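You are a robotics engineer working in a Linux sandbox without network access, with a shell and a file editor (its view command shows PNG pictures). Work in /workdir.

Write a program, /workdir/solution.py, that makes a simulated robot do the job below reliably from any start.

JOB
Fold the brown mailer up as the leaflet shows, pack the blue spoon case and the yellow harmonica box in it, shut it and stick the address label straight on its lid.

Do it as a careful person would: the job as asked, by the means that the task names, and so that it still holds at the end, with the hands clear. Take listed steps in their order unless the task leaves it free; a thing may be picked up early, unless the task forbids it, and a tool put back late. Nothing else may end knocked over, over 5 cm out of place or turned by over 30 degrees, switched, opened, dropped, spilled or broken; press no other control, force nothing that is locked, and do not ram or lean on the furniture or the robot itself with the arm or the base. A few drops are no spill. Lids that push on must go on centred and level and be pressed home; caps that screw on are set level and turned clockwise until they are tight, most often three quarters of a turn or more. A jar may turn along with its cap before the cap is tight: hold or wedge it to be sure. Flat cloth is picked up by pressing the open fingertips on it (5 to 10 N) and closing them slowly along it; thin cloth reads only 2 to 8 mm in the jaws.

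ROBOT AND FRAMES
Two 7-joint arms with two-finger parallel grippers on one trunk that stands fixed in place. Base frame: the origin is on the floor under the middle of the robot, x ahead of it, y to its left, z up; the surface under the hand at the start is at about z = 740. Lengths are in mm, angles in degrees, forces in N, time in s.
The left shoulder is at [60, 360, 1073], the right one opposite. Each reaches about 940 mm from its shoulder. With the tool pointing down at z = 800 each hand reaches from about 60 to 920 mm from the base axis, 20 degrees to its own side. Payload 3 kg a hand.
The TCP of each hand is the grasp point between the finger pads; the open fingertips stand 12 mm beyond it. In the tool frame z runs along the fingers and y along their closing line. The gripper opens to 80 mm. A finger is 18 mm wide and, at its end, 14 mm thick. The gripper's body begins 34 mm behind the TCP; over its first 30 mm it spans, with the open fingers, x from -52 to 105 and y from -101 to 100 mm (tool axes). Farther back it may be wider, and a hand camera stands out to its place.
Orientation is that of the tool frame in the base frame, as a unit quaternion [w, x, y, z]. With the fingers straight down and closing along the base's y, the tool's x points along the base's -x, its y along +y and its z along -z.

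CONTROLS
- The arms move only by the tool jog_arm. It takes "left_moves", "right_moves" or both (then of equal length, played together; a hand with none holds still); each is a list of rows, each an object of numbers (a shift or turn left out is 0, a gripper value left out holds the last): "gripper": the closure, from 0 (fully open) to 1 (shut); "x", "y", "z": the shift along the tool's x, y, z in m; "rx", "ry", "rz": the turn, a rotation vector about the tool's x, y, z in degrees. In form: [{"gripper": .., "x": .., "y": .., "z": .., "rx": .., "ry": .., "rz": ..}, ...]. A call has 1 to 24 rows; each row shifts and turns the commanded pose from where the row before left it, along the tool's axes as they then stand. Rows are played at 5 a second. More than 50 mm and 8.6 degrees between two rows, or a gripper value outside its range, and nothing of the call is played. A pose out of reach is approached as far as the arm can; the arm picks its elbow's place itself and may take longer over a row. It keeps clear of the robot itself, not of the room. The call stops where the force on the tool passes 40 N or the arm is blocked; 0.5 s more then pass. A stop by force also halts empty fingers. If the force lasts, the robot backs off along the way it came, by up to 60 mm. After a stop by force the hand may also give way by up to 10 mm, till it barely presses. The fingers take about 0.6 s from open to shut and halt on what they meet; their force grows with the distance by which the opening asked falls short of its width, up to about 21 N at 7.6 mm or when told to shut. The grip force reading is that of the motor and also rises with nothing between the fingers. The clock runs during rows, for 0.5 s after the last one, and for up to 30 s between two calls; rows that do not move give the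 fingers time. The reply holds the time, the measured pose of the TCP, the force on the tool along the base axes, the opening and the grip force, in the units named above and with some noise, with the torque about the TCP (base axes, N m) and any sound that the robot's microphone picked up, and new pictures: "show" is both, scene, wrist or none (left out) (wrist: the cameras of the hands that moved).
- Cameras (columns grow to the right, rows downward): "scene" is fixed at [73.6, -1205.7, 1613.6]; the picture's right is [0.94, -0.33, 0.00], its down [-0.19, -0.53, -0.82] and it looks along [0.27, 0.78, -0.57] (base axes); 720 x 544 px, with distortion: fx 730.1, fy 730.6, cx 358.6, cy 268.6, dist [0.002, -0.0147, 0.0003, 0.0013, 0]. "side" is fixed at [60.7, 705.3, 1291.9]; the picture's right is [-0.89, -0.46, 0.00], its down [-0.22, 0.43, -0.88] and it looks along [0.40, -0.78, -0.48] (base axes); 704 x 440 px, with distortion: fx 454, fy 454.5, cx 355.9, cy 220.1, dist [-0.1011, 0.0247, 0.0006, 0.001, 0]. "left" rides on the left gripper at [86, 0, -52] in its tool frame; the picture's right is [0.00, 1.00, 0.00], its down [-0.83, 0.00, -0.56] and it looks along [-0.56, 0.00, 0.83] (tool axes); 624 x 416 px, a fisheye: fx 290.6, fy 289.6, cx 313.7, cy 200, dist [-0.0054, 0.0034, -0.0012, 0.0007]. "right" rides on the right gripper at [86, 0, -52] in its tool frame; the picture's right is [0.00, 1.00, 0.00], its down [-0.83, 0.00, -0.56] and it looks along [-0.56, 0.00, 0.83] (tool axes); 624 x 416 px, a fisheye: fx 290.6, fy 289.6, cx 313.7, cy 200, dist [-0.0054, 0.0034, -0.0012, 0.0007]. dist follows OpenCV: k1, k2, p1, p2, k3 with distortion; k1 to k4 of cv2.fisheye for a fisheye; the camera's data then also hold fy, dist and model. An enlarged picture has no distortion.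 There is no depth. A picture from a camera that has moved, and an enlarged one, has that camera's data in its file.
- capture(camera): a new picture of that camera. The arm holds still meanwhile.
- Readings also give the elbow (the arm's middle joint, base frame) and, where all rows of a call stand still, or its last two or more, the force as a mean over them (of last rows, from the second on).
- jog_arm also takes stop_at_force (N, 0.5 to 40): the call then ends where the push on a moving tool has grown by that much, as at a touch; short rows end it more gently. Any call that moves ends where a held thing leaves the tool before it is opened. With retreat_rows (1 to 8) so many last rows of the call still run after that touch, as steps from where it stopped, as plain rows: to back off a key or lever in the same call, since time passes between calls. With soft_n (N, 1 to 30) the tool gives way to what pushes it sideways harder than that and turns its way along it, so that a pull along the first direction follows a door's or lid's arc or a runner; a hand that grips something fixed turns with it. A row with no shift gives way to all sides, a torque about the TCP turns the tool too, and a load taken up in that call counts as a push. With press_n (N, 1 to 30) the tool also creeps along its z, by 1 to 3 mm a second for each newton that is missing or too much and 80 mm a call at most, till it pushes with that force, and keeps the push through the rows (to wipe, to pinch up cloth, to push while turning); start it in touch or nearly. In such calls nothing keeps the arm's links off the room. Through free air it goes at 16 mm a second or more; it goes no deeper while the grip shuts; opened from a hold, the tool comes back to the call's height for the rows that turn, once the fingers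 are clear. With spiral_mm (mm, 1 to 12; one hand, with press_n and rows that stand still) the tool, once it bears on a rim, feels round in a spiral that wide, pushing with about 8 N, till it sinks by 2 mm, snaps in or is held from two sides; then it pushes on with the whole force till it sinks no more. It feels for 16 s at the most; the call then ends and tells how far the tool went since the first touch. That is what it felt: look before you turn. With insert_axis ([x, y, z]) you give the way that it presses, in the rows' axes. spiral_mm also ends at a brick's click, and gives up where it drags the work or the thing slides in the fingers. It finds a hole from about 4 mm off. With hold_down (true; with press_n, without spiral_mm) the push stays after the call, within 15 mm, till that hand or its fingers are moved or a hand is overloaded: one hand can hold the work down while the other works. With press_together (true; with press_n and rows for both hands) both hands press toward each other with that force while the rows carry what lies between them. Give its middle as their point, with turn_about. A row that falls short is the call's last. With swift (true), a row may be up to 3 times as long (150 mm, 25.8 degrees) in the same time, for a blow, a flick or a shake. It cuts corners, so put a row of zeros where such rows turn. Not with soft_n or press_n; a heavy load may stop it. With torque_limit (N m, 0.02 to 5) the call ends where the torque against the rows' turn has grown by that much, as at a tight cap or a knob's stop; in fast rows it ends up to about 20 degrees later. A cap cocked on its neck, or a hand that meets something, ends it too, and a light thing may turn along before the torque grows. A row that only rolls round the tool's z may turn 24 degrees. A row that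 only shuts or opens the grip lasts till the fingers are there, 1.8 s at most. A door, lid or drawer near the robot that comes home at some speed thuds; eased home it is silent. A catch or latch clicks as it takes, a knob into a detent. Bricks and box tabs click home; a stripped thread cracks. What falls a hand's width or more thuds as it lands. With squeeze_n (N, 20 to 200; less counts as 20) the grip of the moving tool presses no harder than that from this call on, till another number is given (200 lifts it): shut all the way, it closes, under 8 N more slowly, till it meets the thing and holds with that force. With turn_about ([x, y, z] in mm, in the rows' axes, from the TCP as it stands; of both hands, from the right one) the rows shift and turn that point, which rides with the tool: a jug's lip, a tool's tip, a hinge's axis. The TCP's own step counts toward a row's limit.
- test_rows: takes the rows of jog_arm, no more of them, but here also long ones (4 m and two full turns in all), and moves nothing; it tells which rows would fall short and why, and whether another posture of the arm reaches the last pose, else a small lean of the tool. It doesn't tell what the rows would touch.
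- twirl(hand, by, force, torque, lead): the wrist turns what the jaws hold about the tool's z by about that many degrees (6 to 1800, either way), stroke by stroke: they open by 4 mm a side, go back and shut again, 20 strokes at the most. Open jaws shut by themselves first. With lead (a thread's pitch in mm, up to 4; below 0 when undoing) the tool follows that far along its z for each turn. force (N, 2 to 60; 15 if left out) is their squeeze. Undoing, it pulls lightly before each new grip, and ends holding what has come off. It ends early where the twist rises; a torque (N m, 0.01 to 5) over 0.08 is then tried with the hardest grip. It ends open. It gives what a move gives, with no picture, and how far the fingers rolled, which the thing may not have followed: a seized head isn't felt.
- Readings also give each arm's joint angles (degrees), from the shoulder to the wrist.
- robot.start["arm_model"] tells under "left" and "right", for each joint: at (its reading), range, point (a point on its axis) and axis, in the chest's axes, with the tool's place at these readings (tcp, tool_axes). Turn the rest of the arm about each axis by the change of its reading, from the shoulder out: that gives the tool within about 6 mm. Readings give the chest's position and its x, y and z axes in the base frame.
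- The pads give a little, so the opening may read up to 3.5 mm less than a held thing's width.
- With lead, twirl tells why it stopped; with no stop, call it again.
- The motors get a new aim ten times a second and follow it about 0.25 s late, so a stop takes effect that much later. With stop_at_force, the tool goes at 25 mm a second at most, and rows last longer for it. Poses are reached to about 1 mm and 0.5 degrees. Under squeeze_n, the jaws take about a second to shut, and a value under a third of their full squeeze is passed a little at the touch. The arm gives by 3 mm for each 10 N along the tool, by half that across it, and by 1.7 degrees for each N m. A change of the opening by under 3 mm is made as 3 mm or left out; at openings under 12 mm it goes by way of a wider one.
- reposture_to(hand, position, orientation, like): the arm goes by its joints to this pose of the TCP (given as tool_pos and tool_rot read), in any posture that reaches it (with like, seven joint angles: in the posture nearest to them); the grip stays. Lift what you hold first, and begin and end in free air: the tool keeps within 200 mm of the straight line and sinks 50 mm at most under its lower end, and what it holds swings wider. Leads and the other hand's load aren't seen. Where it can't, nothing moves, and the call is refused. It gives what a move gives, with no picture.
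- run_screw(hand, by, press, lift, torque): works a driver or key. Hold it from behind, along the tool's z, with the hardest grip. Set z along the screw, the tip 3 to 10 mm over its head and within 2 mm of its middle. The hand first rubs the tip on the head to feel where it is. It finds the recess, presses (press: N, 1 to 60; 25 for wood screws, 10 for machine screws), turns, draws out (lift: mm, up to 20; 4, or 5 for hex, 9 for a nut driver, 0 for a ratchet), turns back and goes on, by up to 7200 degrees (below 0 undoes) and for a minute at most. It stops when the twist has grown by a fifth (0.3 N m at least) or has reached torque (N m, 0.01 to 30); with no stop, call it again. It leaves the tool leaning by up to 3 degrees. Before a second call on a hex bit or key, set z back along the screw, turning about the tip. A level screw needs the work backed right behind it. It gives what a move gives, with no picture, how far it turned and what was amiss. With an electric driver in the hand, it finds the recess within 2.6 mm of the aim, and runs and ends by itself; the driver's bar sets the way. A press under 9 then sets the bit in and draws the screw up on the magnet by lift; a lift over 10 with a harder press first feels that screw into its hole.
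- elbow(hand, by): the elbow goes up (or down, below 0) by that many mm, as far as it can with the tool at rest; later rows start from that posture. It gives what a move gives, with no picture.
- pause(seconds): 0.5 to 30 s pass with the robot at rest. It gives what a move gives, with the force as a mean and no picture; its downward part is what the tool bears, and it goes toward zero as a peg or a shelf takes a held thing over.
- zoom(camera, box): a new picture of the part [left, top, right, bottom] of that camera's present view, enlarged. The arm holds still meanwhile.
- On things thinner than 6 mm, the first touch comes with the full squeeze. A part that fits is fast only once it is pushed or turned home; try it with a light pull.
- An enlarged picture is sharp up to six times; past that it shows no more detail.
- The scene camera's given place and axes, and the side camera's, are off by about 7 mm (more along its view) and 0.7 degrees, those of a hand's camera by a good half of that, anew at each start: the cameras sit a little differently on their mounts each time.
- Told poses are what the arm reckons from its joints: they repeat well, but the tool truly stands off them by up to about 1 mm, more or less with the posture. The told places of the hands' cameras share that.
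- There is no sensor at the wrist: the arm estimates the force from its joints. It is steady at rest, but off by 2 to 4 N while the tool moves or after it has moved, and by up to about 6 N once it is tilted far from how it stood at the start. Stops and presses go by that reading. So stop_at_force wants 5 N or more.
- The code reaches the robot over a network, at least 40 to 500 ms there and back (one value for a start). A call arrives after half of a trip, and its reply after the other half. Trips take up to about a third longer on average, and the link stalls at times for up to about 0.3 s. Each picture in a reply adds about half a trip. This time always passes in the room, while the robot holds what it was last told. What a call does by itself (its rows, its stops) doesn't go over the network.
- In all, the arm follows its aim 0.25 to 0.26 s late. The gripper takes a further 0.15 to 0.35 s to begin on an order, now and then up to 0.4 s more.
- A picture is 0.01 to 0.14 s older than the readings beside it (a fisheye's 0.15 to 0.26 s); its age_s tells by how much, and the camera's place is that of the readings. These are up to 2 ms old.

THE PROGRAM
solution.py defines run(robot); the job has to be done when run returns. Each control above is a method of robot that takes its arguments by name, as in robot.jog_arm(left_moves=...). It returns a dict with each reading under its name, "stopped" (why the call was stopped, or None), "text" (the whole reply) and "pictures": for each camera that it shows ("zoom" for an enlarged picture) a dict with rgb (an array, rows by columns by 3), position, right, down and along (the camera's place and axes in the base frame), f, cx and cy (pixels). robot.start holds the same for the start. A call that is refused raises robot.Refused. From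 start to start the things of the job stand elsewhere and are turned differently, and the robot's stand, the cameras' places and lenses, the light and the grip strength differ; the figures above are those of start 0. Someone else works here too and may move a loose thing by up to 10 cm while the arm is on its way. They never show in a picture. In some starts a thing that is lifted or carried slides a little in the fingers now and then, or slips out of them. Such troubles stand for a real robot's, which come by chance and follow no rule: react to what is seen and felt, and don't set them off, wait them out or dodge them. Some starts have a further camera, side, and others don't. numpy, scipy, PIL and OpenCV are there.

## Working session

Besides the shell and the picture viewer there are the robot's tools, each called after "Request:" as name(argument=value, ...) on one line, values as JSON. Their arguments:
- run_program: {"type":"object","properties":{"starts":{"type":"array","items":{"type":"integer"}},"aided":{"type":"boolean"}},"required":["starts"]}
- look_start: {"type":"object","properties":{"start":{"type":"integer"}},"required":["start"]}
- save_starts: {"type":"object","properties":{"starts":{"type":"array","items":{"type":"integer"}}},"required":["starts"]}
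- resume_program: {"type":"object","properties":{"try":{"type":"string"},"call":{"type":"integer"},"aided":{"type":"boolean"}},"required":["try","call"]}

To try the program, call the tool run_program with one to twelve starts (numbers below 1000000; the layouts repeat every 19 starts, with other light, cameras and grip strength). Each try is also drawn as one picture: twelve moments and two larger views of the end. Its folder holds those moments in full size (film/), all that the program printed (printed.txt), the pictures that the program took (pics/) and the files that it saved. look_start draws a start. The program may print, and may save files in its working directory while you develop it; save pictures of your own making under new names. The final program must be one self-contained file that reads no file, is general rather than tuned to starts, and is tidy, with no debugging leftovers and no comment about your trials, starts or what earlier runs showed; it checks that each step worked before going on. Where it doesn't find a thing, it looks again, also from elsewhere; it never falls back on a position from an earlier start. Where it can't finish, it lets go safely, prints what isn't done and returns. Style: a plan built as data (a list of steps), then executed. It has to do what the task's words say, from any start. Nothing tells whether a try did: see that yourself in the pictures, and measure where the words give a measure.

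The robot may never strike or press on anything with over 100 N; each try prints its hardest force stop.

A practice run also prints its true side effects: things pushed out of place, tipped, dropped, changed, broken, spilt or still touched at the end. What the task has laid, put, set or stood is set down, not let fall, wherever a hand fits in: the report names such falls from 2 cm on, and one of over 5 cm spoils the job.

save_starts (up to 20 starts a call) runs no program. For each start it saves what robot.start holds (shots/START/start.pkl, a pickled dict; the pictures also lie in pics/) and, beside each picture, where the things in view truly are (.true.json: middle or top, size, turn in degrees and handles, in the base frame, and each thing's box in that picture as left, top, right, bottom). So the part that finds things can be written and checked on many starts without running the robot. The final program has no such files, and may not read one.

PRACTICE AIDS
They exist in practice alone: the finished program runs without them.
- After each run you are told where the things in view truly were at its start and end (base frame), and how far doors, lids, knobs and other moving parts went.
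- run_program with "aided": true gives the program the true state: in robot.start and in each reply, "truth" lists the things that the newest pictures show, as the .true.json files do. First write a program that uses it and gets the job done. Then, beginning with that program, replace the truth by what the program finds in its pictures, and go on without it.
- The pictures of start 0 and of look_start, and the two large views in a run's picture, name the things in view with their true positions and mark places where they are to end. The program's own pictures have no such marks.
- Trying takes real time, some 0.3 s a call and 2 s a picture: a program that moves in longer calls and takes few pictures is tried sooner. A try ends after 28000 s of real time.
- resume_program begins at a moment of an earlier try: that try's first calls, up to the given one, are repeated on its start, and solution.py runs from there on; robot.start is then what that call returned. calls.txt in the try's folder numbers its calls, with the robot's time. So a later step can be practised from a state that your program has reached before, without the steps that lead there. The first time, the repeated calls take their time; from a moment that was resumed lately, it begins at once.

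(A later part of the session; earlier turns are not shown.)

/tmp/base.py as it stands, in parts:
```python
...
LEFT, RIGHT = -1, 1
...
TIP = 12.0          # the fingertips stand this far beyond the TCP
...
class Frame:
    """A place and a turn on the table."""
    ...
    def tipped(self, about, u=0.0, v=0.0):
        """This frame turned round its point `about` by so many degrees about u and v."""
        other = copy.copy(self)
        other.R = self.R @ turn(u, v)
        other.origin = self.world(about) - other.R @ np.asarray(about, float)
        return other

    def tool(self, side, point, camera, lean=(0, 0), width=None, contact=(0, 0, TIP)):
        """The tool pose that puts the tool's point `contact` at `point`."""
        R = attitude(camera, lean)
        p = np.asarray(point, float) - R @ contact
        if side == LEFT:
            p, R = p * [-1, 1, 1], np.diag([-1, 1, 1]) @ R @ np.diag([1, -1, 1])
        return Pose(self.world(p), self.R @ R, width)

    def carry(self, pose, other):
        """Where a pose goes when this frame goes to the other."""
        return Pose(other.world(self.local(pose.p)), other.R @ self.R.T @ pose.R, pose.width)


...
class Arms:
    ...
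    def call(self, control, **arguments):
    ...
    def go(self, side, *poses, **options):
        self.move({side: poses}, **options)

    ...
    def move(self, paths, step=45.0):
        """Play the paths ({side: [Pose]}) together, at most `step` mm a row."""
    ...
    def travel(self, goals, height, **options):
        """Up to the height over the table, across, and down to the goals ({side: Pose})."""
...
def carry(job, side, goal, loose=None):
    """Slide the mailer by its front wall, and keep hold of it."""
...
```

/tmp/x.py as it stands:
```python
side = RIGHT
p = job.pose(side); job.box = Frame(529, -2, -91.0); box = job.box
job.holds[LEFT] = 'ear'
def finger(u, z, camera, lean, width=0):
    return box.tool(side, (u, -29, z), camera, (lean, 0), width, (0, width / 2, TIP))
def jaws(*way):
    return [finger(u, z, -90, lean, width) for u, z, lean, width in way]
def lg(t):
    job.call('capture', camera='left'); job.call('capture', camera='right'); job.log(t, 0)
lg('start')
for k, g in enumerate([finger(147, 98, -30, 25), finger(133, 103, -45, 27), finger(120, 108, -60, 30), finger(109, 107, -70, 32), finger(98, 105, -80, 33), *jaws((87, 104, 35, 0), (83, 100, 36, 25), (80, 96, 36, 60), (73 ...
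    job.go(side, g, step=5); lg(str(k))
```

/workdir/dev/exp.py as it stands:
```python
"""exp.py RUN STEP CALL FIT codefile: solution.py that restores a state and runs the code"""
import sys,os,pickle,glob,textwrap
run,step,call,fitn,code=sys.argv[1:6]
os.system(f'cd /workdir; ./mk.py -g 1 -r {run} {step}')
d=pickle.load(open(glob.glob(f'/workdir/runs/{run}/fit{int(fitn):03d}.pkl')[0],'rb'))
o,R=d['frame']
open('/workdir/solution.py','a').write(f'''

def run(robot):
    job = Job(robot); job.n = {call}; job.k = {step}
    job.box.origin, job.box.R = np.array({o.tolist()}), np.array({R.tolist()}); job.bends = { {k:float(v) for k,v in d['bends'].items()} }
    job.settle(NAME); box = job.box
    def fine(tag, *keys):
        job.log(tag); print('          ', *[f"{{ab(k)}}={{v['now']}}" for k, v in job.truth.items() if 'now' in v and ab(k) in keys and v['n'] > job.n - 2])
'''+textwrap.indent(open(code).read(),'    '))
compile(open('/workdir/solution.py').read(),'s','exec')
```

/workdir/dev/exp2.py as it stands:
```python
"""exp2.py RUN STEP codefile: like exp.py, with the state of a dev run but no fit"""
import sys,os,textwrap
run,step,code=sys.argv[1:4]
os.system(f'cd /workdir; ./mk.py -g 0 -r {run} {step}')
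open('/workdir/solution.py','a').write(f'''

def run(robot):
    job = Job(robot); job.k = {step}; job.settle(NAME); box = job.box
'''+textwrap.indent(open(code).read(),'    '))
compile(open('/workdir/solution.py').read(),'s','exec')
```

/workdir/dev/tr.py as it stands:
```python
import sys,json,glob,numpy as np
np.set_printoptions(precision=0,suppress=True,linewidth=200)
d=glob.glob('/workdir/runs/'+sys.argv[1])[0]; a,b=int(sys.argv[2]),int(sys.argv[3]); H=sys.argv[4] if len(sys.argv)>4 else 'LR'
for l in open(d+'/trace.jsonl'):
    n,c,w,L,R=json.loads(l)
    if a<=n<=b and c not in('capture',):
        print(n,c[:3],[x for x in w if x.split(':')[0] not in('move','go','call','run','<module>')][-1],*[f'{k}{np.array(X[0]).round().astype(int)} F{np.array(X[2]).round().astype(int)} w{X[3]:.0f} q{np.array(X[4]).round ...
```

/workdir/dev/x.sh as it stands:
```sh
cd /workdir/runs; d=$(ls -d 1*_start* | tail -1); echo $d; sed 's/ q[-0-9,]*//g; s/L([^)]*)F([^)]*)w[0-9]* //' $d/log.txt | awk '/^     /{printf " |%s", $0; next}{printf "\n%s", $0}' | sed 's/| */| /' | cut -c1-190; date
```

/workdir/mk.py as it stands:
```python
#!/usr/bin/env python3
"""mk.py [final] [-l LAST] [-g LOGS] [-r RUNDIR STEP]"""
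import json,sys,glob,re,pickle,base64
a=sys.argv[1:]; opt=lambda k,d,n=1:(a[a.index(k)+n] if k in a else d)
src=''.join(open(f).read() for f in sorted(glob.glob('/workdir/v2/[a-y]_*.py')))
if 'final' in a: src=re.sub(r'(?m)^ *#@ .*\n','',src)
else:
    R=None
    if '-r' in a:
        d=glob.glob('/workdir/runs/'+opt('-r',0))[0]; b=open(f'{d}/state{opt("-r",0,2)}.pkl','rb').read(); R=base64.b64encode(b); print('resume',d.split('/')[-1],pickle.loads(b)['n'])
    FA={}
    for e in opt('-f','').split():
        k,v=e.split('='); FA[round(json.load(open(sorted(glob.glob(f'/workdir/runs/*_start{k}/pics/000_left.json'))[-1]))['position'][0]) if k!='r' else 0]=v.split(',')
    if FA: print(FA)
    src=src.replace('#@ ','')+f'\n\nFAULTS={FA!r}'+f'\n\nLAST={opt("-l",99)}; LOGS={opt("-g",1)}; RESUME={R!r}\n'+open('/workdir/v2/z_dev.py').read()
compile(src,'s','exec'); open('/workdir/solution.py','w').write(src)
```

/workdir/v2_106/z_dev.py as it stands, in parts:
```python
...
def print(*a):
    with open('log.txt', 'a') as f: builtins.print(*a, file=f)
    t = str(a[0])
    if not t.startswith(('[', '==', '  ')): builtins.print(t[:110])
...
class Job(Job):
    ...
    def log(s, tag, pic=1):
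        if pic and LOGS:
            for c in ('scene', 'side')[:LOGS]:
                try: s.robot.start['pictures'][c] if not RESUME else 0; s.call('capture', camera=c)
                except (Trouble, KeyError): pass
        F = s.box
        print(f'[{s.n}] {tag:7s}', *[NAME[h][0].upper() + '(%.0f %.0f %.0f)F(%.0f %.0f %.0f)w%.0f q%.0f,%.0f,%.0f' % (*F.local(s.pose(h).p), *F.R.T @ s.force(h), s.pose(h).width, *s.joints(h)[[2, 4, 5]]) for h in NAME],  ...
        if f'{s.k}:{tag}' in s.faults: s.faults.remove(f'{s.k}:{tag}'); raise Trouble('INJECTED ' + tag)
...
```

View /tmp/v.png

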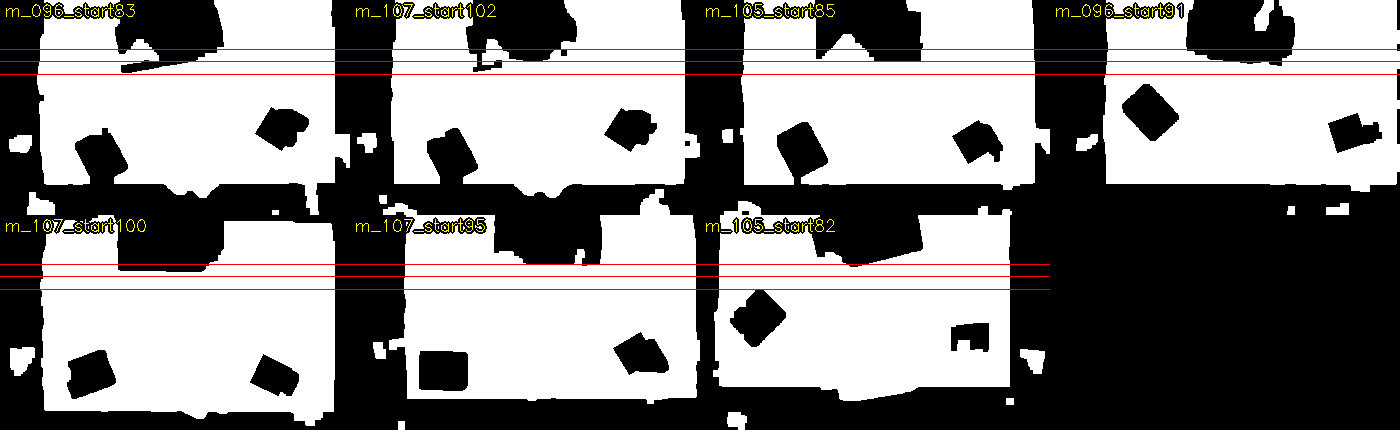

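```bash
cd /workdir; show(){ awk -v a=$2 -v b=$3 '$1>=a&&$1<=b{c=$4; if(c=="jog_arm")c=""; printf "%d:%.1f%s ",$1,$2-p,substr(c,1,3)}{p=$2}' runs/$1/calls.txt; echo; }; show 106_start95 30 80; echo; show 107_start95 30 70;  python3 dev/tr.py 107_start95 33 68 | sed 's/ q\[[^]]*\]//g' | cut -c1-110 | awk 'NR<6||NR>20'; cat v2/g_close.py
```

```text
30:2.3 31:1.4 32:2.7 33:1.2rep 34:1.3pau 35:0.2cap 36:0.4cap 37:5.5 38:1.2 39:2.7 40:2.0 41:0.9 42:1.0 43:0.9 44:1.0 45:0.9 46:1.0 47:1.5 48:1.6 49:1.5 50:1.6 51:1.5 52:1.6 53:1.5 54:3.3 55:1.4 56:3.3 57:1.2 58:3.3 59:5.0 60:1.0rep 61:1.2pau 62:0.3cap 63:0.3cap 64:6.2 65:1.1 66:2.8 67:2.0 68:0.9 69:1.0 70:1.5 71:1.6 72:1.5 73:1.5 74:1.6 75:1.5 76:1.6 77:2.9 78:1.8 79:1.5 80:3.3 

30:2.3 31:2.4 32:1.4 33:2.7 34:1.0rep 35:1.3rep 36:1.2pau 37:0.2cap 38:0.4cap 39:5.5 40:1.1 41:2.7 42:2.0 43:0.9 44:1.0 45:0.9 46:1.0 47:1.5 48:1.6 49:1.5 50:1.6 51:1.5 52:1.6 53:1.6 54:2.9 55:1.7 56:1.7 57:3.3 58:5.5 59:3.8pau 60:3.2 61:1.8 62:1.3 63:3.6 64:1.0elb 65:3.4rep 66:1.0rep 67:1.2pau 68:0.3cap 69:0.4cap 70:2.8 
33 jog travel:257 L[444 64 982] F[-1 -1 -1] w80 R[445 -216 982] F[1 0 -1] w80
34 rep untwist:175 L[444 64 982] F[-1 -1 0] w80 R[445 -215 982] F[1 0 0] w80
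35 rep untwist:175 L[444 64 982] F[-1 0 0] w80 R[444 -216 982] F[1 1 0] w80
36 pau wait:160 L[444 64 982] F[-1 0 0] w80 R[444 -216 982] F[1 1 0] w80
39 jog travel:257 L[282 -93 772] F[0 0 0] w0 R[454 -84 778] F[-1 -1 -1] w60
55 jog prise_front:815 L[287 -92 770] F[0 0 1] w0 R[459 -84 758] F[5 -1 11] w60
56 jog raise_front:837 L[284 -92 768] F[-1 0 1] w0 R[458 -84 758] F[4 -3 13] w60
57 jog raise_front:838 L[303 -93 770] F[-11 0 2] w0 R[460 -84 758] F[6 -2 10] w60
58 jog raise_front:839 L[386 -89 771] F[-8 7 29] w0 R[460 -84 758] F[6 -3 10] w60
59 pau wait:160 L[388 -89 768] F[-2 3 19] w0 R[459 -84 758] F[6 -3 10] w60
60 jog raise_front:842 L[332 -90 792] F[0 -1 1] w0 R[459 -84 758] F[4 -3 12] w60
61 jog raise_front:843 L[332 -90 792] F[0 -1 1] w0 R[454 -85 766] F[-1 -1 -1] w60
62 jog raise_front:844 L[316 -29 870] F[0 -1 0] w0 R[471 -155 850] F[0 0 -2] w60
63 jog travel:257 L[441 55 981] F[0 1 -1] w80 R[442 -225 982] F[0 -1 0] w80
64 elb raise_elbow:168 L[441 55 981] F[0 1 -1] w80 R[443 -225 982] F[1 0 0] w80
65 rep untwist:175 L[442 55 982] F[0 0 0] w80 R[443 -225 982] F[1 0 -1] w80
66 rep untwist:175 L[442 55 982] F[0 0 0] w80 R[442 -225 982] F[0 -1 -1] w80
67 pau wait:160 L[442 55 982] F[0 0 0] w80 R[442 -225 982] F[0 -1 0] w80
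# ---------------------------------------------------------------- shutting

def crease_tuck(job):
    """Bring the lid up by its tuck flap, and bend the flap well in on the way."""
    if job.bends["lid"] > -40:
        return
    release(job, RIGHT)
    job.look(loose=OPEN_LID)
    hold_rim(job, LEFT)
    rise = take_tuck(job, RIGHT, 92)

    def raised(a, width=0, out=0):
        return tuck_grip(job.box, RIGHT, a, np.interp(a, [25, 100], [92, 150]), width, out)

    job.go(RIGHT, *map(raised, span(rise, 100, 5)))
    job.wait(2)
    #@ job.log('100')
    job.go(RIGHT, *map(raised, span(100, 70, 5)))
    job.grip(RIGHT, 60)
    job.go(RIGHT, raised(70, 60, 50))
    job.holds[RIGHT] = None
    job.look(loose={"lid": (-65, -40, -18), "tuck": (64, 60, 55)})
    require(job.bends["lid"] > -40, "the lid has not come up")


# The back finger's way with the lid: the lid's angle, the finger's distance from its edge, and its slant to it.
LID_WAY = [(-40, 15, 85), (-20, 15, 70), (0, 15, 50), (15, 22, 38), (30, 30, 25), (44, 47, 14), (54, 47, 14)]


def shut(job):
    """The right hand takes the lid and its tuck flap between its fingers, and steers the flap into the box;
    the left one steadies the box, and then backs it."""
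    box = job.box

    def astride(v, z, width, lean=0):
        return box.tool(RIGHT, (10, v, z), 0, (5, lean), width, (0, -width / 2, TIP))

    def on_lid(past, inset, slant, width):
        """The back finger on the lid, which stands `past` beyond upright; the front one before the flap."""
        v, z = arc((64, HINGE), 124.7 - inset, 90 + past)
        return astride(v + 1.4 * cos(past), z + 1.4 * sin(past), width, 90 - past - slant)

    def backstop(v, z, u=30):
        return box.tool(LEFT, (u, v, z), 90, (0, 38), 80, (-9, 0, TIP))

    hold_rim(job, LEFT)
    way = [entry for entry in LID_WAY[:-1] if entry[0] > job.bends["lid"] - 14] or LID_WAY[-1:]
    first, past = on_lid(*way[0], 80), way[-1][0]
    behind = first._replace(p=first.p + box.R @ (0, 35 * cos(way[0][0]), 35 * max(sin(way[0][0]), 0)))
    job.travel({RIGHT: behind._replace(p=behind.p - 48 * behind.R[:, 2])}, 235)
    job.go(RIGHT, behind, step=12)
    job.go(RIGHT, *(on_lid(*entry, 80) for entry in way), step=6)
    #@ job.log('44')
    job.go(LEFT, job.shifted(LEFT, 3.5 * UP), step=2)
    job.go(RIGHT, *(on_lid(past, 47, 14 + 22 * part, 80 - 34 * part) for part in span(0, 1, 0.1)))
    #@ job.log('folded')
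    job.go(LEFT, job.shifted(LEFT, 8 * UP), box.tool(LEFT, (160, -44, 90), 0, (38, 0), 0), step=10)
    job.holds[LEFT] = None
    job.move({LEFT: [box.tool(LEFT, (170, 130, 90), 0, (30, 0), 0)], RIGHT: [on_lid(54, 47, 36, 46)]})
    job.go(LEFT, *job.swing(LEFT, job.aim[LEFT], backstop(130, 60, 70)), backstop(110, 45))
    job.go(LEFT, backstop(66, 42), step=5)
    #@ job.log('stop')
    job.go(RIGHT, *(on_lid(a, 47, 36, 43) for a in span(54, 75, 2)))
    #@ job.log('75')
    job.go(RIGHT, *(on_lid(75 + 5 * part, 47, 36 - 30 * part, 46 + 14 * part) for part in span(0, 1, 0.1)))
    job.go(RIGHT, astride(-10, 80, 40), astride(-36, 82, 0), step=10)
    #@ job.log('sprung')
    job.go(RIGHT, astride(-36, 59.5, 0), step=1.5)
    job.wait(2)
    #@ job.log('pressed')
    job.move({RIGHT: [astride(-36, 130, 0)], LEFT: [backstop(110, 80)]}, step=10)
    job.look(loose={"lid": (55, 90), "tuck": (80, 90)})
    require(job.bends["lid"] > 82, "the lid has sprung open")
    job.bends.update({"lid": 90, "tuck": 90})


# ---------------------------------------------------------------- the label

LABEL_PLACE = 20    # the leaflet shows the label upright, this far right of the lid's middle
WIDE_REACHES = (20, 12, 8, 5, 3, 3)


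def label_grip(label, side, u, z, width, lean):
    """The jaws from the side over the label's free end, the lower fingertip at u, z."""
    return label.tool(side, (u, -37, z), -90, (lean, 0), width, (0, width / 2, TIP))


def label_spot(job):
    return job.box.at(LABEL_PLACE, 1, RIM - 0.8)


def label_on_lid(job):
    """Where the last pictures show the label on the lid, or None."""
    found = fit(job.views, LABEL, label_spot(job), loose={"z": 2}, reaches=WIDE_REACHES)
    #@ print('      on lid %.2f' % found.support['all'], label_spot(job).local(found.frame.origin), '%.1f' % wrap(found.frame.yaw - job.box.yaw))
    return found.frame if found.support["all"] > 0.5 else None


def peel_label(job):
    """Take the label off its feeder, with the hand that has room for it."""
    label = upright(find(job, LABEL, RIGHT, FEEDER, lambda place: upright(place).tool(RIGHT, (0, 32, 125), -90, width=80)))
    job.face = job.views[0].face(label, -3)
    wrist = label.world((190, -37, 0))
    side = RIGHT if math.hypot(wrist[0] - 60, wrist[1] + 360) > 325 else LEFT
    if side == LEFT:
        job.travel({RIGHT: Pose(np.array([450.0, -640.0, TABLE + 360]), attitude(-135), 80)}, 260)

    def jaws(u, z, width):
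        return label_grip(label, side, u, z, width, 48)

    job.travel({side: jaws(60, 45, 30)}, 190)
    job.go(side, jaws(45, 9, 30), jaws(17, 3, 30), step=8)
    job.go(side, *(jaws(17, 3 + (30 - width) * 0.2, width) for width in span(24, 0, 6)))
    job.holds[side] = "label"
    #@ job.log('pinch')
    job.go(side, jaws(10, 35, 0), jaws(5, 60, 0), step=3)
    job.go(side, jaws(5, 95, 0))
    #@ job.log('peeled')


def lay_label(job):
    """One hand lays the label's free edge on the lid, and the other pins it there."""
    if "label" not in job.holds.values():
        job.look()
        if job.face is not None and label_on_lid(job):
            return
        peel_label(job)
    side = LEFT if job.holds[LEFT] == "label" else RIGHT

    def jaws(u, z, v=0):
        return label_grip(label_spot(job).at(side * 5, v), side, u, z, 0, 32)

    def pin(v, z):
        return label_spot(job).tool(-side, (4, v, z), 90, (0, 35), 26, (9, 0, TIP))

    job.travel({side: jaws(-7, 58)}, 170)
    job.look()
    job.go(side, jaws(-7, 58))
    spot = label_spot(job)
    job.travel({-side: spot.tool(-side, (130, 30, 110), 0, (10, 0), 80)}, 150)
    hanging = spot.at(-side * 11, 0, 36.5).tipped((0, 0, 0), v=-side * 61)
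    outline = fit(job.photograph(-side), LABEL, hanging, reaches=WIDE_REACHES)
    seen = outline.frame if outline.support["all"] > 0.6 else recognise(job.views[0], job.face, hanging)
    #@ print('      outline %.2f' % outline.support['all'], seen and hanging.local(seen.origin))
    #@ job.spotted(LABEL, hanging)
    if not seen:
        job.holds[side] = None
        raise Trouble("the label is not in the jaws")
    level = seen.carry(jaws(-7, 58), hanging)

    def trued(u, z, width=0, v=0):
        return Pose(level.p + jaws(u, z, v).p - jaws(-7, 58).p, level.R, width)

    job.go(side, level)
    job.go(-side, spot.tool(-side, (200, 100, 90), 0, (10, 0)))
    job.go(-side, *job.swing(-side, job.aim[-side], pin(120, 70)))
    #@ job.log('over')
    job.go(side, trued(-7, 44), trued(3, 36), trued(9, 24), step=2)
    #@ job.log('laid'); job.spotted(LABEL, spot)
    job.go(-side, pin(36, 35), pin(36, 10), step=12)
    job.press({-side: pin(36, 0)}, 10)
    job.grip(side, 8)
    job.holds[side] = None
    job.go(side, trued(16, 22, 8, -28), step=2)
    #@ job.log('away'); job.spotted(LABEL, spot)
    job.move({side: [trued(30, 40, 8, -35), trued(160, 90, 8, -35)], -side: [pin(36, 8), pin(36, 40)]}, step=15)
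    job.look()
    require(label_on_lid(job), "the label does not lie on the lid")


def press_label(job):
    """Press the label on all over, and see that it and the lid lie as they should."""
    label = label_on_lid(job)
    require(label, "the label does not lie on the lid")
    u, v, _ = job.box.local(label.origin)
    spot = job.box.at(u, v, RIM - 2.3)

    def dab(u, v, z):
        return spot.tool(RIGHT, (u, v, z + v * 0.026), 0, width=0)

    job.travel({LEFT: spot.tool(LEFT, (220, 0, 230), 0), RIGHT: dab(0, 0, 10)}, 110)
    for u, v in itertools.product((-24, -8, 8, 24), (33, 0, -33)):
        job.go(RIGHT, *(dab(u, v, z) for z in (5, 5, 0, -3, -3, -3, 5)))
    job.go(RIGHT, job.shifted(RIGHT, 60 * UP))
    job.look(loose={"lid": (55, 90), "tuck": (80, 90)})
    require(job.bends["lid"] > 82, "the lid has sprung open")
    label = label_on_lid(job)
    #@ job.spotted(LABEL, label_spot(job))
    require(label and abs(wrap(label.yaw - job.box.yaw)) < 5, "the label does not lie straight on the lid")
```

```bash
cd /workdir; cat > dev/push.py <<'E'
job.box = Frame(529, -2, -91.0); box = job.box; side = RIGHT
job.holds[LEFT] = 'ear'; held = job.aim[LEFT]
def rolled(roll):
    return box.tipped((-side * 103, 0, 0), v=-side * roll)
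def finger(u, z, camera, lean, width=0):
    return box.tool(side, (u, -29 + ROLL * (1 + camera / 90) + (V0 if camera == 0 and u > 170 else 0), z), camera, (lean, 0), width, (0, width / 2, TIP))
def jaws(*way):
    return [finger(u, z, -90, lean, width) for u, z, lean, width in way]
def lg(t):
    job.call('capture', camera='left'); job.log(t, 0)
job.go(-side, *(job.box.carry(held, rolled(a)) for a in (12, 24)), step=12)
job.travel({side: finger(255, 110, 0, 25)}, 170)
job.go(side, finger(250, 90, 0, 25), step=12); lg('rolled')
job.go(side, finger(212, 90, 0, 25), finger(205, 108, 0, 25), step=8); lg('under')
for (u, z), a in zip(((197, 115), (186, 111), (177, 96), (162, 86)), (18, 12, 6, 0)):
    job.move({side: [finger(u, z, 0, 25)], -side: [box.carry(held, rolled(a))]}, step=4); lg(str(a))
for k, g in enumerate([finger(147, 98, -30, 25), finger(120, 108, -60, 30), finger(104, 106, -75, 32), *jaws((87, 104, 35, 0), (83, 100, 36, 25), (80, 96, 36, 60), (73, 85, 35, 60), (62, 65, 32, 58))]):
    job.go(side, g, step=5); lg(str(k))
E
(echo "ROLL, V0 = 0, 0"; cat dev/push.py) > /tmp/x.py; python3 dev/exp2.py 107_start100 7 /tmp/x.py
```

```text
resume 107_start100 152
```

Request:
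resume_program(try="106_start100", call=167, aided=true)

```text
start 100: the program ran to its end; ended at 376 s after 30 calls; force stops 0; side effects: sold box left back ear is still touched; sold box right inner is still touched; picture: runs/112_start100/film.png
truly, at the start (base frame, mm): brown mailer middle [354.0, -90.0, 741.0], turned -118.0 degrees; blue spoon case middle [344.0, 321.0, 756.0], turned -156.0 degrees; brown mailer inside top [357.0, -92.0, 743.0], turned -118.0 degrees; yellow harmonica box middle [376.0, 239.0, 757.0], turned -163.0 degrees; address label middle [327.0, -431.0, 815.0], turned -115.0 degrees; brown mailer tuck flap middle [595.0, -220.0, 741.0], turned to -0.0 degrees (shut 90.0, open 0.0); brown mailer lid middle [517.0, -178.0, 741.0], turned to 0.0 degrees (shut 90.0, open 0.0); brown mailer right lid wing middle [465.0, -279.0, 741.0], turned to 0.0 degrees (shut 90.0, open 0.0); brown mailer left lid wing middle [573.0, -79.0, 741.0], turned to 0.0 degrees (shut 90.0, open 0.0); brown mailer back wall middle [436.0, -135.0, 741.0], turned to -0.0 degrees (shut 90.0, open 0.0); brown mailer right back ear middle [374.0, -247.0, 741.0], turned to 0.0 degrees (shut 90.0, open 0.0); brown mailer left inner wall middle [448.0, 84.0, 741.0], turned to 0.0 degrees (shut 90.0, open 0.0); sold tray middle [360.0, 280.0, 745.0], turned -159.0 degrees; label feeder middle [359.0, -447.0, 777.0], turned -115.0 degrees; brown mailer left wall top middle [433.0, 56.0, 741.0], turned to 0.0 degrees (shut 90.0, open 0.0); mailer leaflet middle [866.0, -44.0, 873.0], turned -91.0 degrees
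truly, at the end (base frame, mm): brown mailer middle [531.0, -2.0, 741.0], turned -90.0 degrees; blue spoon case middle [344.0, 321.0, 756.0], turned -156.0 degrees; brown mailer inside top [535.0, -2.0, 743.0], turned -90.0 degrees; yellow harmonica box middle [376.0, 239.0, 757.0], turned -163.0 degrees; address label middle [327.0, -431.0, 815.0], turned -115.0 degrees; brown mailer left back ear middle [566.0, 98.0, 770.0], turned to 89.0 degrees (shut 90.0, open 0.0); brown mailer right front ear middle [495.0, -102.0, 771.0], turned to 90.0 degrees (shut 90.0, open 0.0); brown mailer right wall top middle [531.0, -102.0, 801.0], turned to 75.6 degrees (shut 90.0, open 0.0); brown mailer right inner wall middle [531.0, -70.0, 804.0], turned to 10.8 degrees (shut 90.0, open 0.0); brown mailer right outer wall middle [531.0, -105.0, 771.0], turned to 90.4 degrees (shut 90.0, open 0.0); brown mailer left outer wall middle [530.0, 130.0, 746.0], turned to 9.6 degrees (shut 90.0, open 0.0); brown mailer left front ear middle [494.0, 99.0, 771.0], turned to 87.4 degrees (shut 90.0, open 0.0); brown mailer left wall top middle [530.0, 163.0, 752.0], turned to 0.4 degrees (shut 90.0, open 0.0); brown mailer right back ear middle [566.0, -102.0, 770.0], turned to 90.0 degrees (shut 90.0, open 0.0); brown mailer left lid wing middle [596.0, 112.0, 865.0], turned to -1.5 degrees (shut 90.0, open 0.0); brown mailer left inner wall middle [530.0, 194.0, 758.0], turned to 0.1 degrees (shut 90.0, open 0.0)
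truly, parts that move: brown mailer tuck flap turns from 90 (shut) to 0 (open) degrees: -0 at the start, -0 to -0 on the way, -0 at the end; brown mailer lid turns from 90 (shut) to 0 (open) degrees: 0 at the start, -0.8 to 8.1 on the way, -0.8 at the end; brown mailer right lid wing turns from 90 (shut) to 0 (open) degrees: 0 at the start, -1.4 to 0.6 on the way, -1.3 at the end; brown mailer left lid wing turns from 90 (shut) to 0 (open) degrees: 0 at the start, -1.7 to 0.1 on the way, -1.5 at the end; brown mailer back wall turns from 90 (shut) to 0 (open) degrees: -0 at the start, -0 to 107.1 on the way, 90.1 at the end; brown mailer right back ear turns from 90 (shut) to 0 (open) degrees: 0 at the start, 0 to 155.8 on the way, 90 at the end; brown mailer left inner wall turns from 90 (shut) to 0 (open) degrees: 0 at the start, 0 to 0.1 on the way, 0.1 at the end; brown mailer left wall top turns from 90 (shut) to 0 (open) degrees: 0 at the start, 0 to 0.4 on the way, 0.4 at the end
```

```bash
cd /workdir; sh dev/x.sh
```

```text
112_start100

[156] rolled  R(255 -29 101)F(1 2 -1)w0 box(-6 6 43| 4|23) back=89 lwall=23 lbear=86
[158] under   R(210 -29 119)F(1 1 -3)w0 box(-6 6 43| 4|23) 
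[160] 18      R(202 -29 126)F(3 2 -2)w0 box(-3 6 34| 4|19) lwall=18 rwall=11 rtop=7 rinne=6
[162] 12      R(191 -29 122)F(4 0 -1)w0 box(1 5 24| 4|13) lwall=13 rwall=27 rtop=10 rinne=9
[164] 6       R(182 -30 108)F(2 1 -1)w0 box(2 5 13| 3|7) lwall=10 rwall=40 rtop=8 rinne=8
[166] 0       R(168 -29 97)F(4 0 -1)w0 box(3 5 3| 3|1) rwall=58 rtop=7 rinne=6
[168] 0       R(152 -29 109)F(3 1 -3)w0 box(4 7 5| 4|2) back=92 rwall=72
[170] 1       R(126 -30 118)F(3 2 -3)w0 box(5 8 3| 5|1) rwall=89 rtop=5 rinne=4
[172] 2       R(111 -29 116)F(5 -1 -2)w0 box(5 10 3| 6|1) rtop=13 rinne=11
[174] 3       R(94 -30 114)F(5 1 -1)w0 box(4 8 2| 5|0) rtop=23 rinne=13
[176] 4       R(100 -29 103)F(1 2 1)w25 box(3 4 2| 3|0) rtop=26
[178] 5       R(111 -29 89)F(2 2 2)w61 box(1 2 2| 1|0) rtop=29 rinne=12
[180] 6       R(104 -29 78)F(2 2 2)w60 box(1 2 2| 1|0) rtop=43
[182] 7       R(93 -30 60)F(3 1 1)w58 box(-0 2 1| 1|0) rtop=76 rinne=11
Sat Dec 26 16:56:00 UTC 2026
```

```bash
cd /workdir; (echo "ROLL, V0 = 27, 0"; cat dev/push.py) > /tmp/x.py; python3 dev/exp2.py 107_start100 7 /tmp/x.py
```

```text
resume 107_start100 152
```

Request:
resume_program(try="106_start100", call=167, aided=true)

```text
start 100: the program ran to its end; ended at 376 s after 30 calls; force stops 0; side effects: sold box left back ear is still touched; sold box right inner is still touched; picture: runs/113_start100/film.png
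truly, at the start (base frame, mm): brown mailer middle [354.0, -90.0, 741.0], turned -118.0 degrees; blue spoon case middle [344.0, 321.0, 756.0], turned -156.0 degrees; brown mailer inside top [357.0, -92.0, 743.0], turned -118.0 degrees; yellow harmonica box middle [376.0, 239.0, 757.0], turned -163.0 degrees; address label middle [327.0, -431.0, 815.0], turned -115.0 degrees; brown mailer tuck flap middle [595.0, -220.0, 741.0], turned to -0.0 degrees (shut 90.0, open 0.0); brown mailer lid middle [517.0, -178.0, 741.0], turned to 0.0 degrees (shut 90.0, open 0.0); brown mailer right lid wing middle [465.0, -279.0, 741.0], turned to 0.0 degrees (shut 90.0, open 0.0); brown mailer left lid wing middle [573.0, -79.0, 741.0], turned to 0.0 degrees (shut 90.0, open 0.0); brown mailer back wall middle [436.0, -135.0, 741.0], turned to -0.0 degrees (shut 90.0, open 0.0); brown mailer right back ear middle [374.0, -247.0, 741.0], turned to 0.0 degrees (shut 90.0, open 0.0); brown mailer left inner wall middle [448.0, 84.0, 741.0], turned to 0.0 degrees (shut 90.0, open 0.0); sold tray middle [360.0, 280.0, 745.0], turned -159.0 degrees; label feeder middle [359.0, -447.0, 777.0], turned -115.0 degrees; brown mailer left wall top middle [433.0, 56.0, 741.0], turned to 0.0 degrees (shut 90.0, open 0.0); mailer leaflet middle [866.0, -44.0, 873.0], turned -91.0 degrees
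truly, at the end (base frame, mm): brown mailer middle [523.0, 2.0, 741.0], turned -94.0 degrees; blue spoon case middle [344.0, 321.0, 756.0], turned -156.0 degrees; yellow harmonica box middle [376.0, 239.0, 757.0], turned -163.0 degrees; address label middle [327.0, -431.0, 815.0], turned -115.0 degrees; brown mailer left back ear middle [565.0, 98.0, 770.0], turned to 93.3 degrees (shut 90.0, open 0.0); brown mailer right wall top middle [516.0, -97.0, 801.0], turned to 74.7 degrees (shut 90.0, open 0.0); brown mailer right outer wall middle [515.0, -100.0, 771.0], turned to 90.4 degrees (shut 90.0, open 0.0); brown mailer right front ear middle [479.0, -95.0, 771.0], turned to 90.0 degrees (shut 90.0, open 0.0); brown mailer right inner wall middle [518.0, -65.0, 805.0], turned to 9.8 degrees (shut 90.0, open 0.0); brown mailer left outer wall middle [532.0, 135.0, 746.0], turned to 9.5 degrees (shut 90.0, open 0.0); brown mailer left front ear middle [494.0, 106.0, 771.0], turned to 87.4 degrees (shut 90.0, open 0.0); brown mailer right back ear middle [551.0, -100.0, 770.0], turned to 90.0 degrees (shut 90.0, open 0.0); brown mailer left wall top middle [535.0, 167.0, 752.0], turned to 0.4 degrees (shut 90.0, open 0.0); brown mailer left lid wing middle [597.0, 111.0, 865.0], turned to -1.2 degrees (shut 90.0, open 0.0); brown mailer left inner wall middle [537.0, 199.0, 758.0], turned to 0.1 degrees (shut 90.0, open 0.0); brown mailer back wall middle [587.0, -2.0, 771.0], turned to 89.8 degrees (shut 90.0, open 0.0)
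truly, parts that move: brown mailer tuck flap turns from 90 (shut) to 0 (open) degrees: -0 at the start, -0 to -0 on the way, -0 at the end; brown mailer lid turns from 90 (shut) to 0 (open) degrees: 0 at the start, -0.8 to 0 on the way, -0.8 at the end; brown mailer right lid wing turns from 90 (shut) to 0 (open) degrees: 0 at the start, -1.3 to 0 on the way, -1.2 at the end; brown mailer left lid wing turns from 90 (shut) to 0 (open) degrees: 0 at the start, -1.3 to 0 on the way, -1.2 at the end; brown mailer back wall turns from 90 (shut) to 0 (open) degrees: -0 at the start, -0 to 90.2 on the way, 89.8 at the end; brown mailer right back ear turns from 90 (shut) to 0 (open) degrees: 0 at the start, 0 to 90 on the way, 90 at the end; brown mailer left inner wall turns from 90 (shut) to 0 (open) degrees: 0 at the start, 0 to 0.1 on the way, 0.1 at the end; brown mailer left wall top turns from 90 (shut) to 0 (open) degrees: 0 at the start, 0 to 0.4 on the way, 0.4 at the end
```

```bash
cd /workdir; sh dev/x.sh
```

```text
113_start100

[156] rolled  R(255 -2 101)F(1 2 -1)w0 box(-6 6 43| 4|23) back=89 lwall=23 lbear=87
[158] under   R(210 -3 119)F(1 2 -3)w0 box(-6 6 43| 4|24) 
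[160] 18      R(202 -3 126)F(3 1 -2)w0 box(-2 6 35| 4|18) lwall=18 rwall=12 rtop=7 rinne=6
[162] 12      R(191 -2 122)F(4 1 -2)w0 box(-0 5 24| 3|13) lwall=13 rwall=26 rtop=10 rinne=9
[164] 6       R(181 -2 108)F(2 1 -1)w0 box(2 4 13| 3|6) lwall=10 rwall=40
[166] 0       R(166 -3 97)F(4 1 -1)w0 box(2 4 3| 3|1) rwall=57 rtop=7 rinne=6
[168] 0       R(152 -12 109)F(3 2 -3)w0 box(2 3 4| 2|1) rwall=70 rtop=6 rinne=5
[170] 1       R(125 -21 119)F(4 2 -3)w0 box(1 1 3| 1|1) rwall=85 rtop=5
[172] 2       R(110 -25 116)F(3 1 -1)w0 box(-0 1 2| 1|0) lbear=90 rwall=90 rtop=8 rinne=7
[174] 3       R(94 -30 113)F(5 0 -1)w0 box(-1 -0 3| 0|1) rtop=17 rinne=13
[176] 4       R(100 -30 104)F(1 1 2)w25 box(-2 -3 1| -1|0) rtop=20
[178] 5       R(111 -30 89)F(1 2 2)w60 box(-4 -6 1| -3|0) lbear=93 rtop=24
[180] 6       R(104 -30 79)F(2 2 2)w60 box(-4 -6 1| -3|0) rtop=37
[182] 7       R(93 -30 61)F(4 3 1)w58 box(-4 -6 2| -3|0) rtop=75 rinne=10
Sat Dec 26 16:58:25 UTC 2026
```

```bash
cd /workdir; for f in runs/09[0-6]_start*/log.txt runs/10[57]_start*/log.txt; do python3 - $f <<'E'
import sys,re
t=open(sys.argv[1]).read(); o=[]
for k in (7,8):
    m=re.search(rf'== {k} .*?(?=\n== |\Z)',t,re.S)
    if not m: continue
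    r=[]
    for tag in ('rolled','astride','shut'):
        x=re.search(rf'\] {tag} .*?box\((\S+) (\S+) \S+\|(\S+?)\|',m.group(0)); r.append(x and '%s/%s'%(x.group(2),x.group(3)) or '-')
    o.append(' '.join(f'{a:>6}' for a in r))
if o and '/' in ''.join(o): print(sys.argv[1][5:-8].replace('_start','.'),' |'.join(o))
E
done | paste - - | cut -c1-130
```

```text
090.50    2/1  -1/-1  -0/-1 | -2/-0  -1/-0  -3/-0	090.51    5/2    1/0    1/0 | -2/-1  -2/-1  -2/-1
090.52    2/1   1/-0   1/-0 | -2/-1  -0/-1  -0/-1	090.53    1/1  -7/-4  -6/-2 | -2/-0  -1/-0  -1/-0
090.54    1/1   1/-0   1/-0 | -1/-1  -0/-1  -0/-1	090.55    4/1    3/1      -
090.57    2/1  -1/-1   0/-0 |  -0/0  -0/-1   -0/0	090.59    3/2    1/1    1/1 | -1/-0  -1/-0  -1/-0
090.62    1/1    2/2    2/1 | -2/-1  -0/-1  -1/-0	090.65    3/1    3/1    2/1 |   0/0      -      -
090.68    2/1  -1/-0  -3/-2	091.50    3/1    5/2    5/2 | -2/-1  -1/-1  -2/-1
091.52    3/1    2/0   3/-0 | -1/-2   0/-0   0/-0	091.53    2/1    4/2    4/1 | -1/-1  -1/-1  -0/-1
091.54    2/1    4/2    3/1 | -0/-1  -1/-1  -1/-1	091.56    3/1    5/2    4/1 |  0/-0   0/-1  -1/-0
091.58    3/1  -9/-6  -8/-4 | -3/-0  -1/-1  -1/-1	091.60    2/1  -1/-1  -1/-0 | -2/-1  -2/-1  -2/-1
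091.61    1/1  -3/-1  -1/-0 | -1/-1  -1/-1  -1/-1	091.63    3/1    5/2    4/1 | -2/-1  -0/-1  -1/-0
091.64    5/2    6/3    5/2 |  0/-1   1/-1   1/-1	091.66    4/2  -6/-4  -3/-1 | -2/-0  -1/-0  -2/-0
091.67    4/2    4/2    2/0 | -2/-1  -0/-2  -1/-1	093.69    2/2    3/2    2/2 |  -2/1  -1/-0  -1/-0
093.70    4/2   2/-0   1/-0 | -1/-1  -0/-1  -0/-1	093.71    6/2  -5/-4  -2/-2 | -0/-0   1/-0   1/-0
093.72    2/1    4/2    3/1 | -2/-0  -0/-0  -0/-0	093.73    5/3    5/2    5/2 | -1/-0   1/-0   1/-0
093.74    2/1  -2/-2    1/0 |  -1/0    0/0    0/0	093.75    3/1   3/-0   3/-0 |  1/-0   1/-0   1/-0
093.76    6/4    5/3      -	093.77    2/2    4/3    1/1 |  1/-0   1/-0   -0/1
093.78    4/2    7/3    6/2 |   0/0    0/0    0/0	093.79    1/0    4/1    3/1 | -1/-0   0/-0  -1/-0
093.80    3/2    5/3    4/2 |  -0/0    0/0    0/0	094.76    1/1    3/1    2/1
096.81    3/2    1/1   1/-0 |  1/-1   1/-1   1/-1	096.82    1/0    1/0    1/0 | -1/-0  -1/-0   0/-0
096.83    1/1   0/-0    1/1 | -1/-1  -0/-1  -0/-1	096.84    3/1    2/1    1/0 | -1/-1   -1/0   -1/0
096.85    3/1    5/2    3/0 | -0/-1   0/-1  -1/-1	096.86    4/2    4/2    2/0 |  -2/0  -0/-1   -0/0
096.87    2/2  -4/-2  -4/-1 | -1/-0   1/-0   1/-0	096.88    3/2  -3/-2  -2/-1 |  -0/0   -1/0    0/0
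096.89    4/1   1/-0   1/-0 |  -1/0   -0/0   -0/0	096.90    3/1    4/2    2/0 |  0/-0   0/-1   0/-0
096.91    3/2    2/1    2/1 | -1/-1   -1/0   -1/0	096.92    5/2    3/0    3/0
105.79    1/2    4/3    4/2 |  -1/2   -1/1   -2/2	105.81    3/1  -3/-2  -1/-1 |  0/-0   0/-0   2/-0
105.82    4/2    2/1    1/0 |  1/-0   1/-0    0/1	105.83    3/0   0/-1   1/-1
105.84    1/1  -3/-2  -1/-1 | -1/-1  -1/-1   0/-1	105.85    5/2    4/1    5/1 | -1/-1  -0/-1   1/-0
105.86    5/2    5/2    4/1 | -2/-0  -1/-0  -2/-0	105.88    5/2  -0/-0   2/-0 |  1/-0   1/-0   -1/1
105.89    4/2    5/3   0/-1 | -1/-0  -1/-0   -1/1	105.92    4/2    4/2    3/1 |   1/0    1/0    1/0
107.100    1/1  -1/-1    0/0 |  0/-0   1/-0  -0/-0	107.101    5/3    5/3    3/2 |   1/1    2/1    2/1
107.102    5/2    5/2    5/1 | -1/-1   1/-1   1/-1	107.95    2/1    3/1    2/0 |  0/-1   0/-1  -1/-0
```

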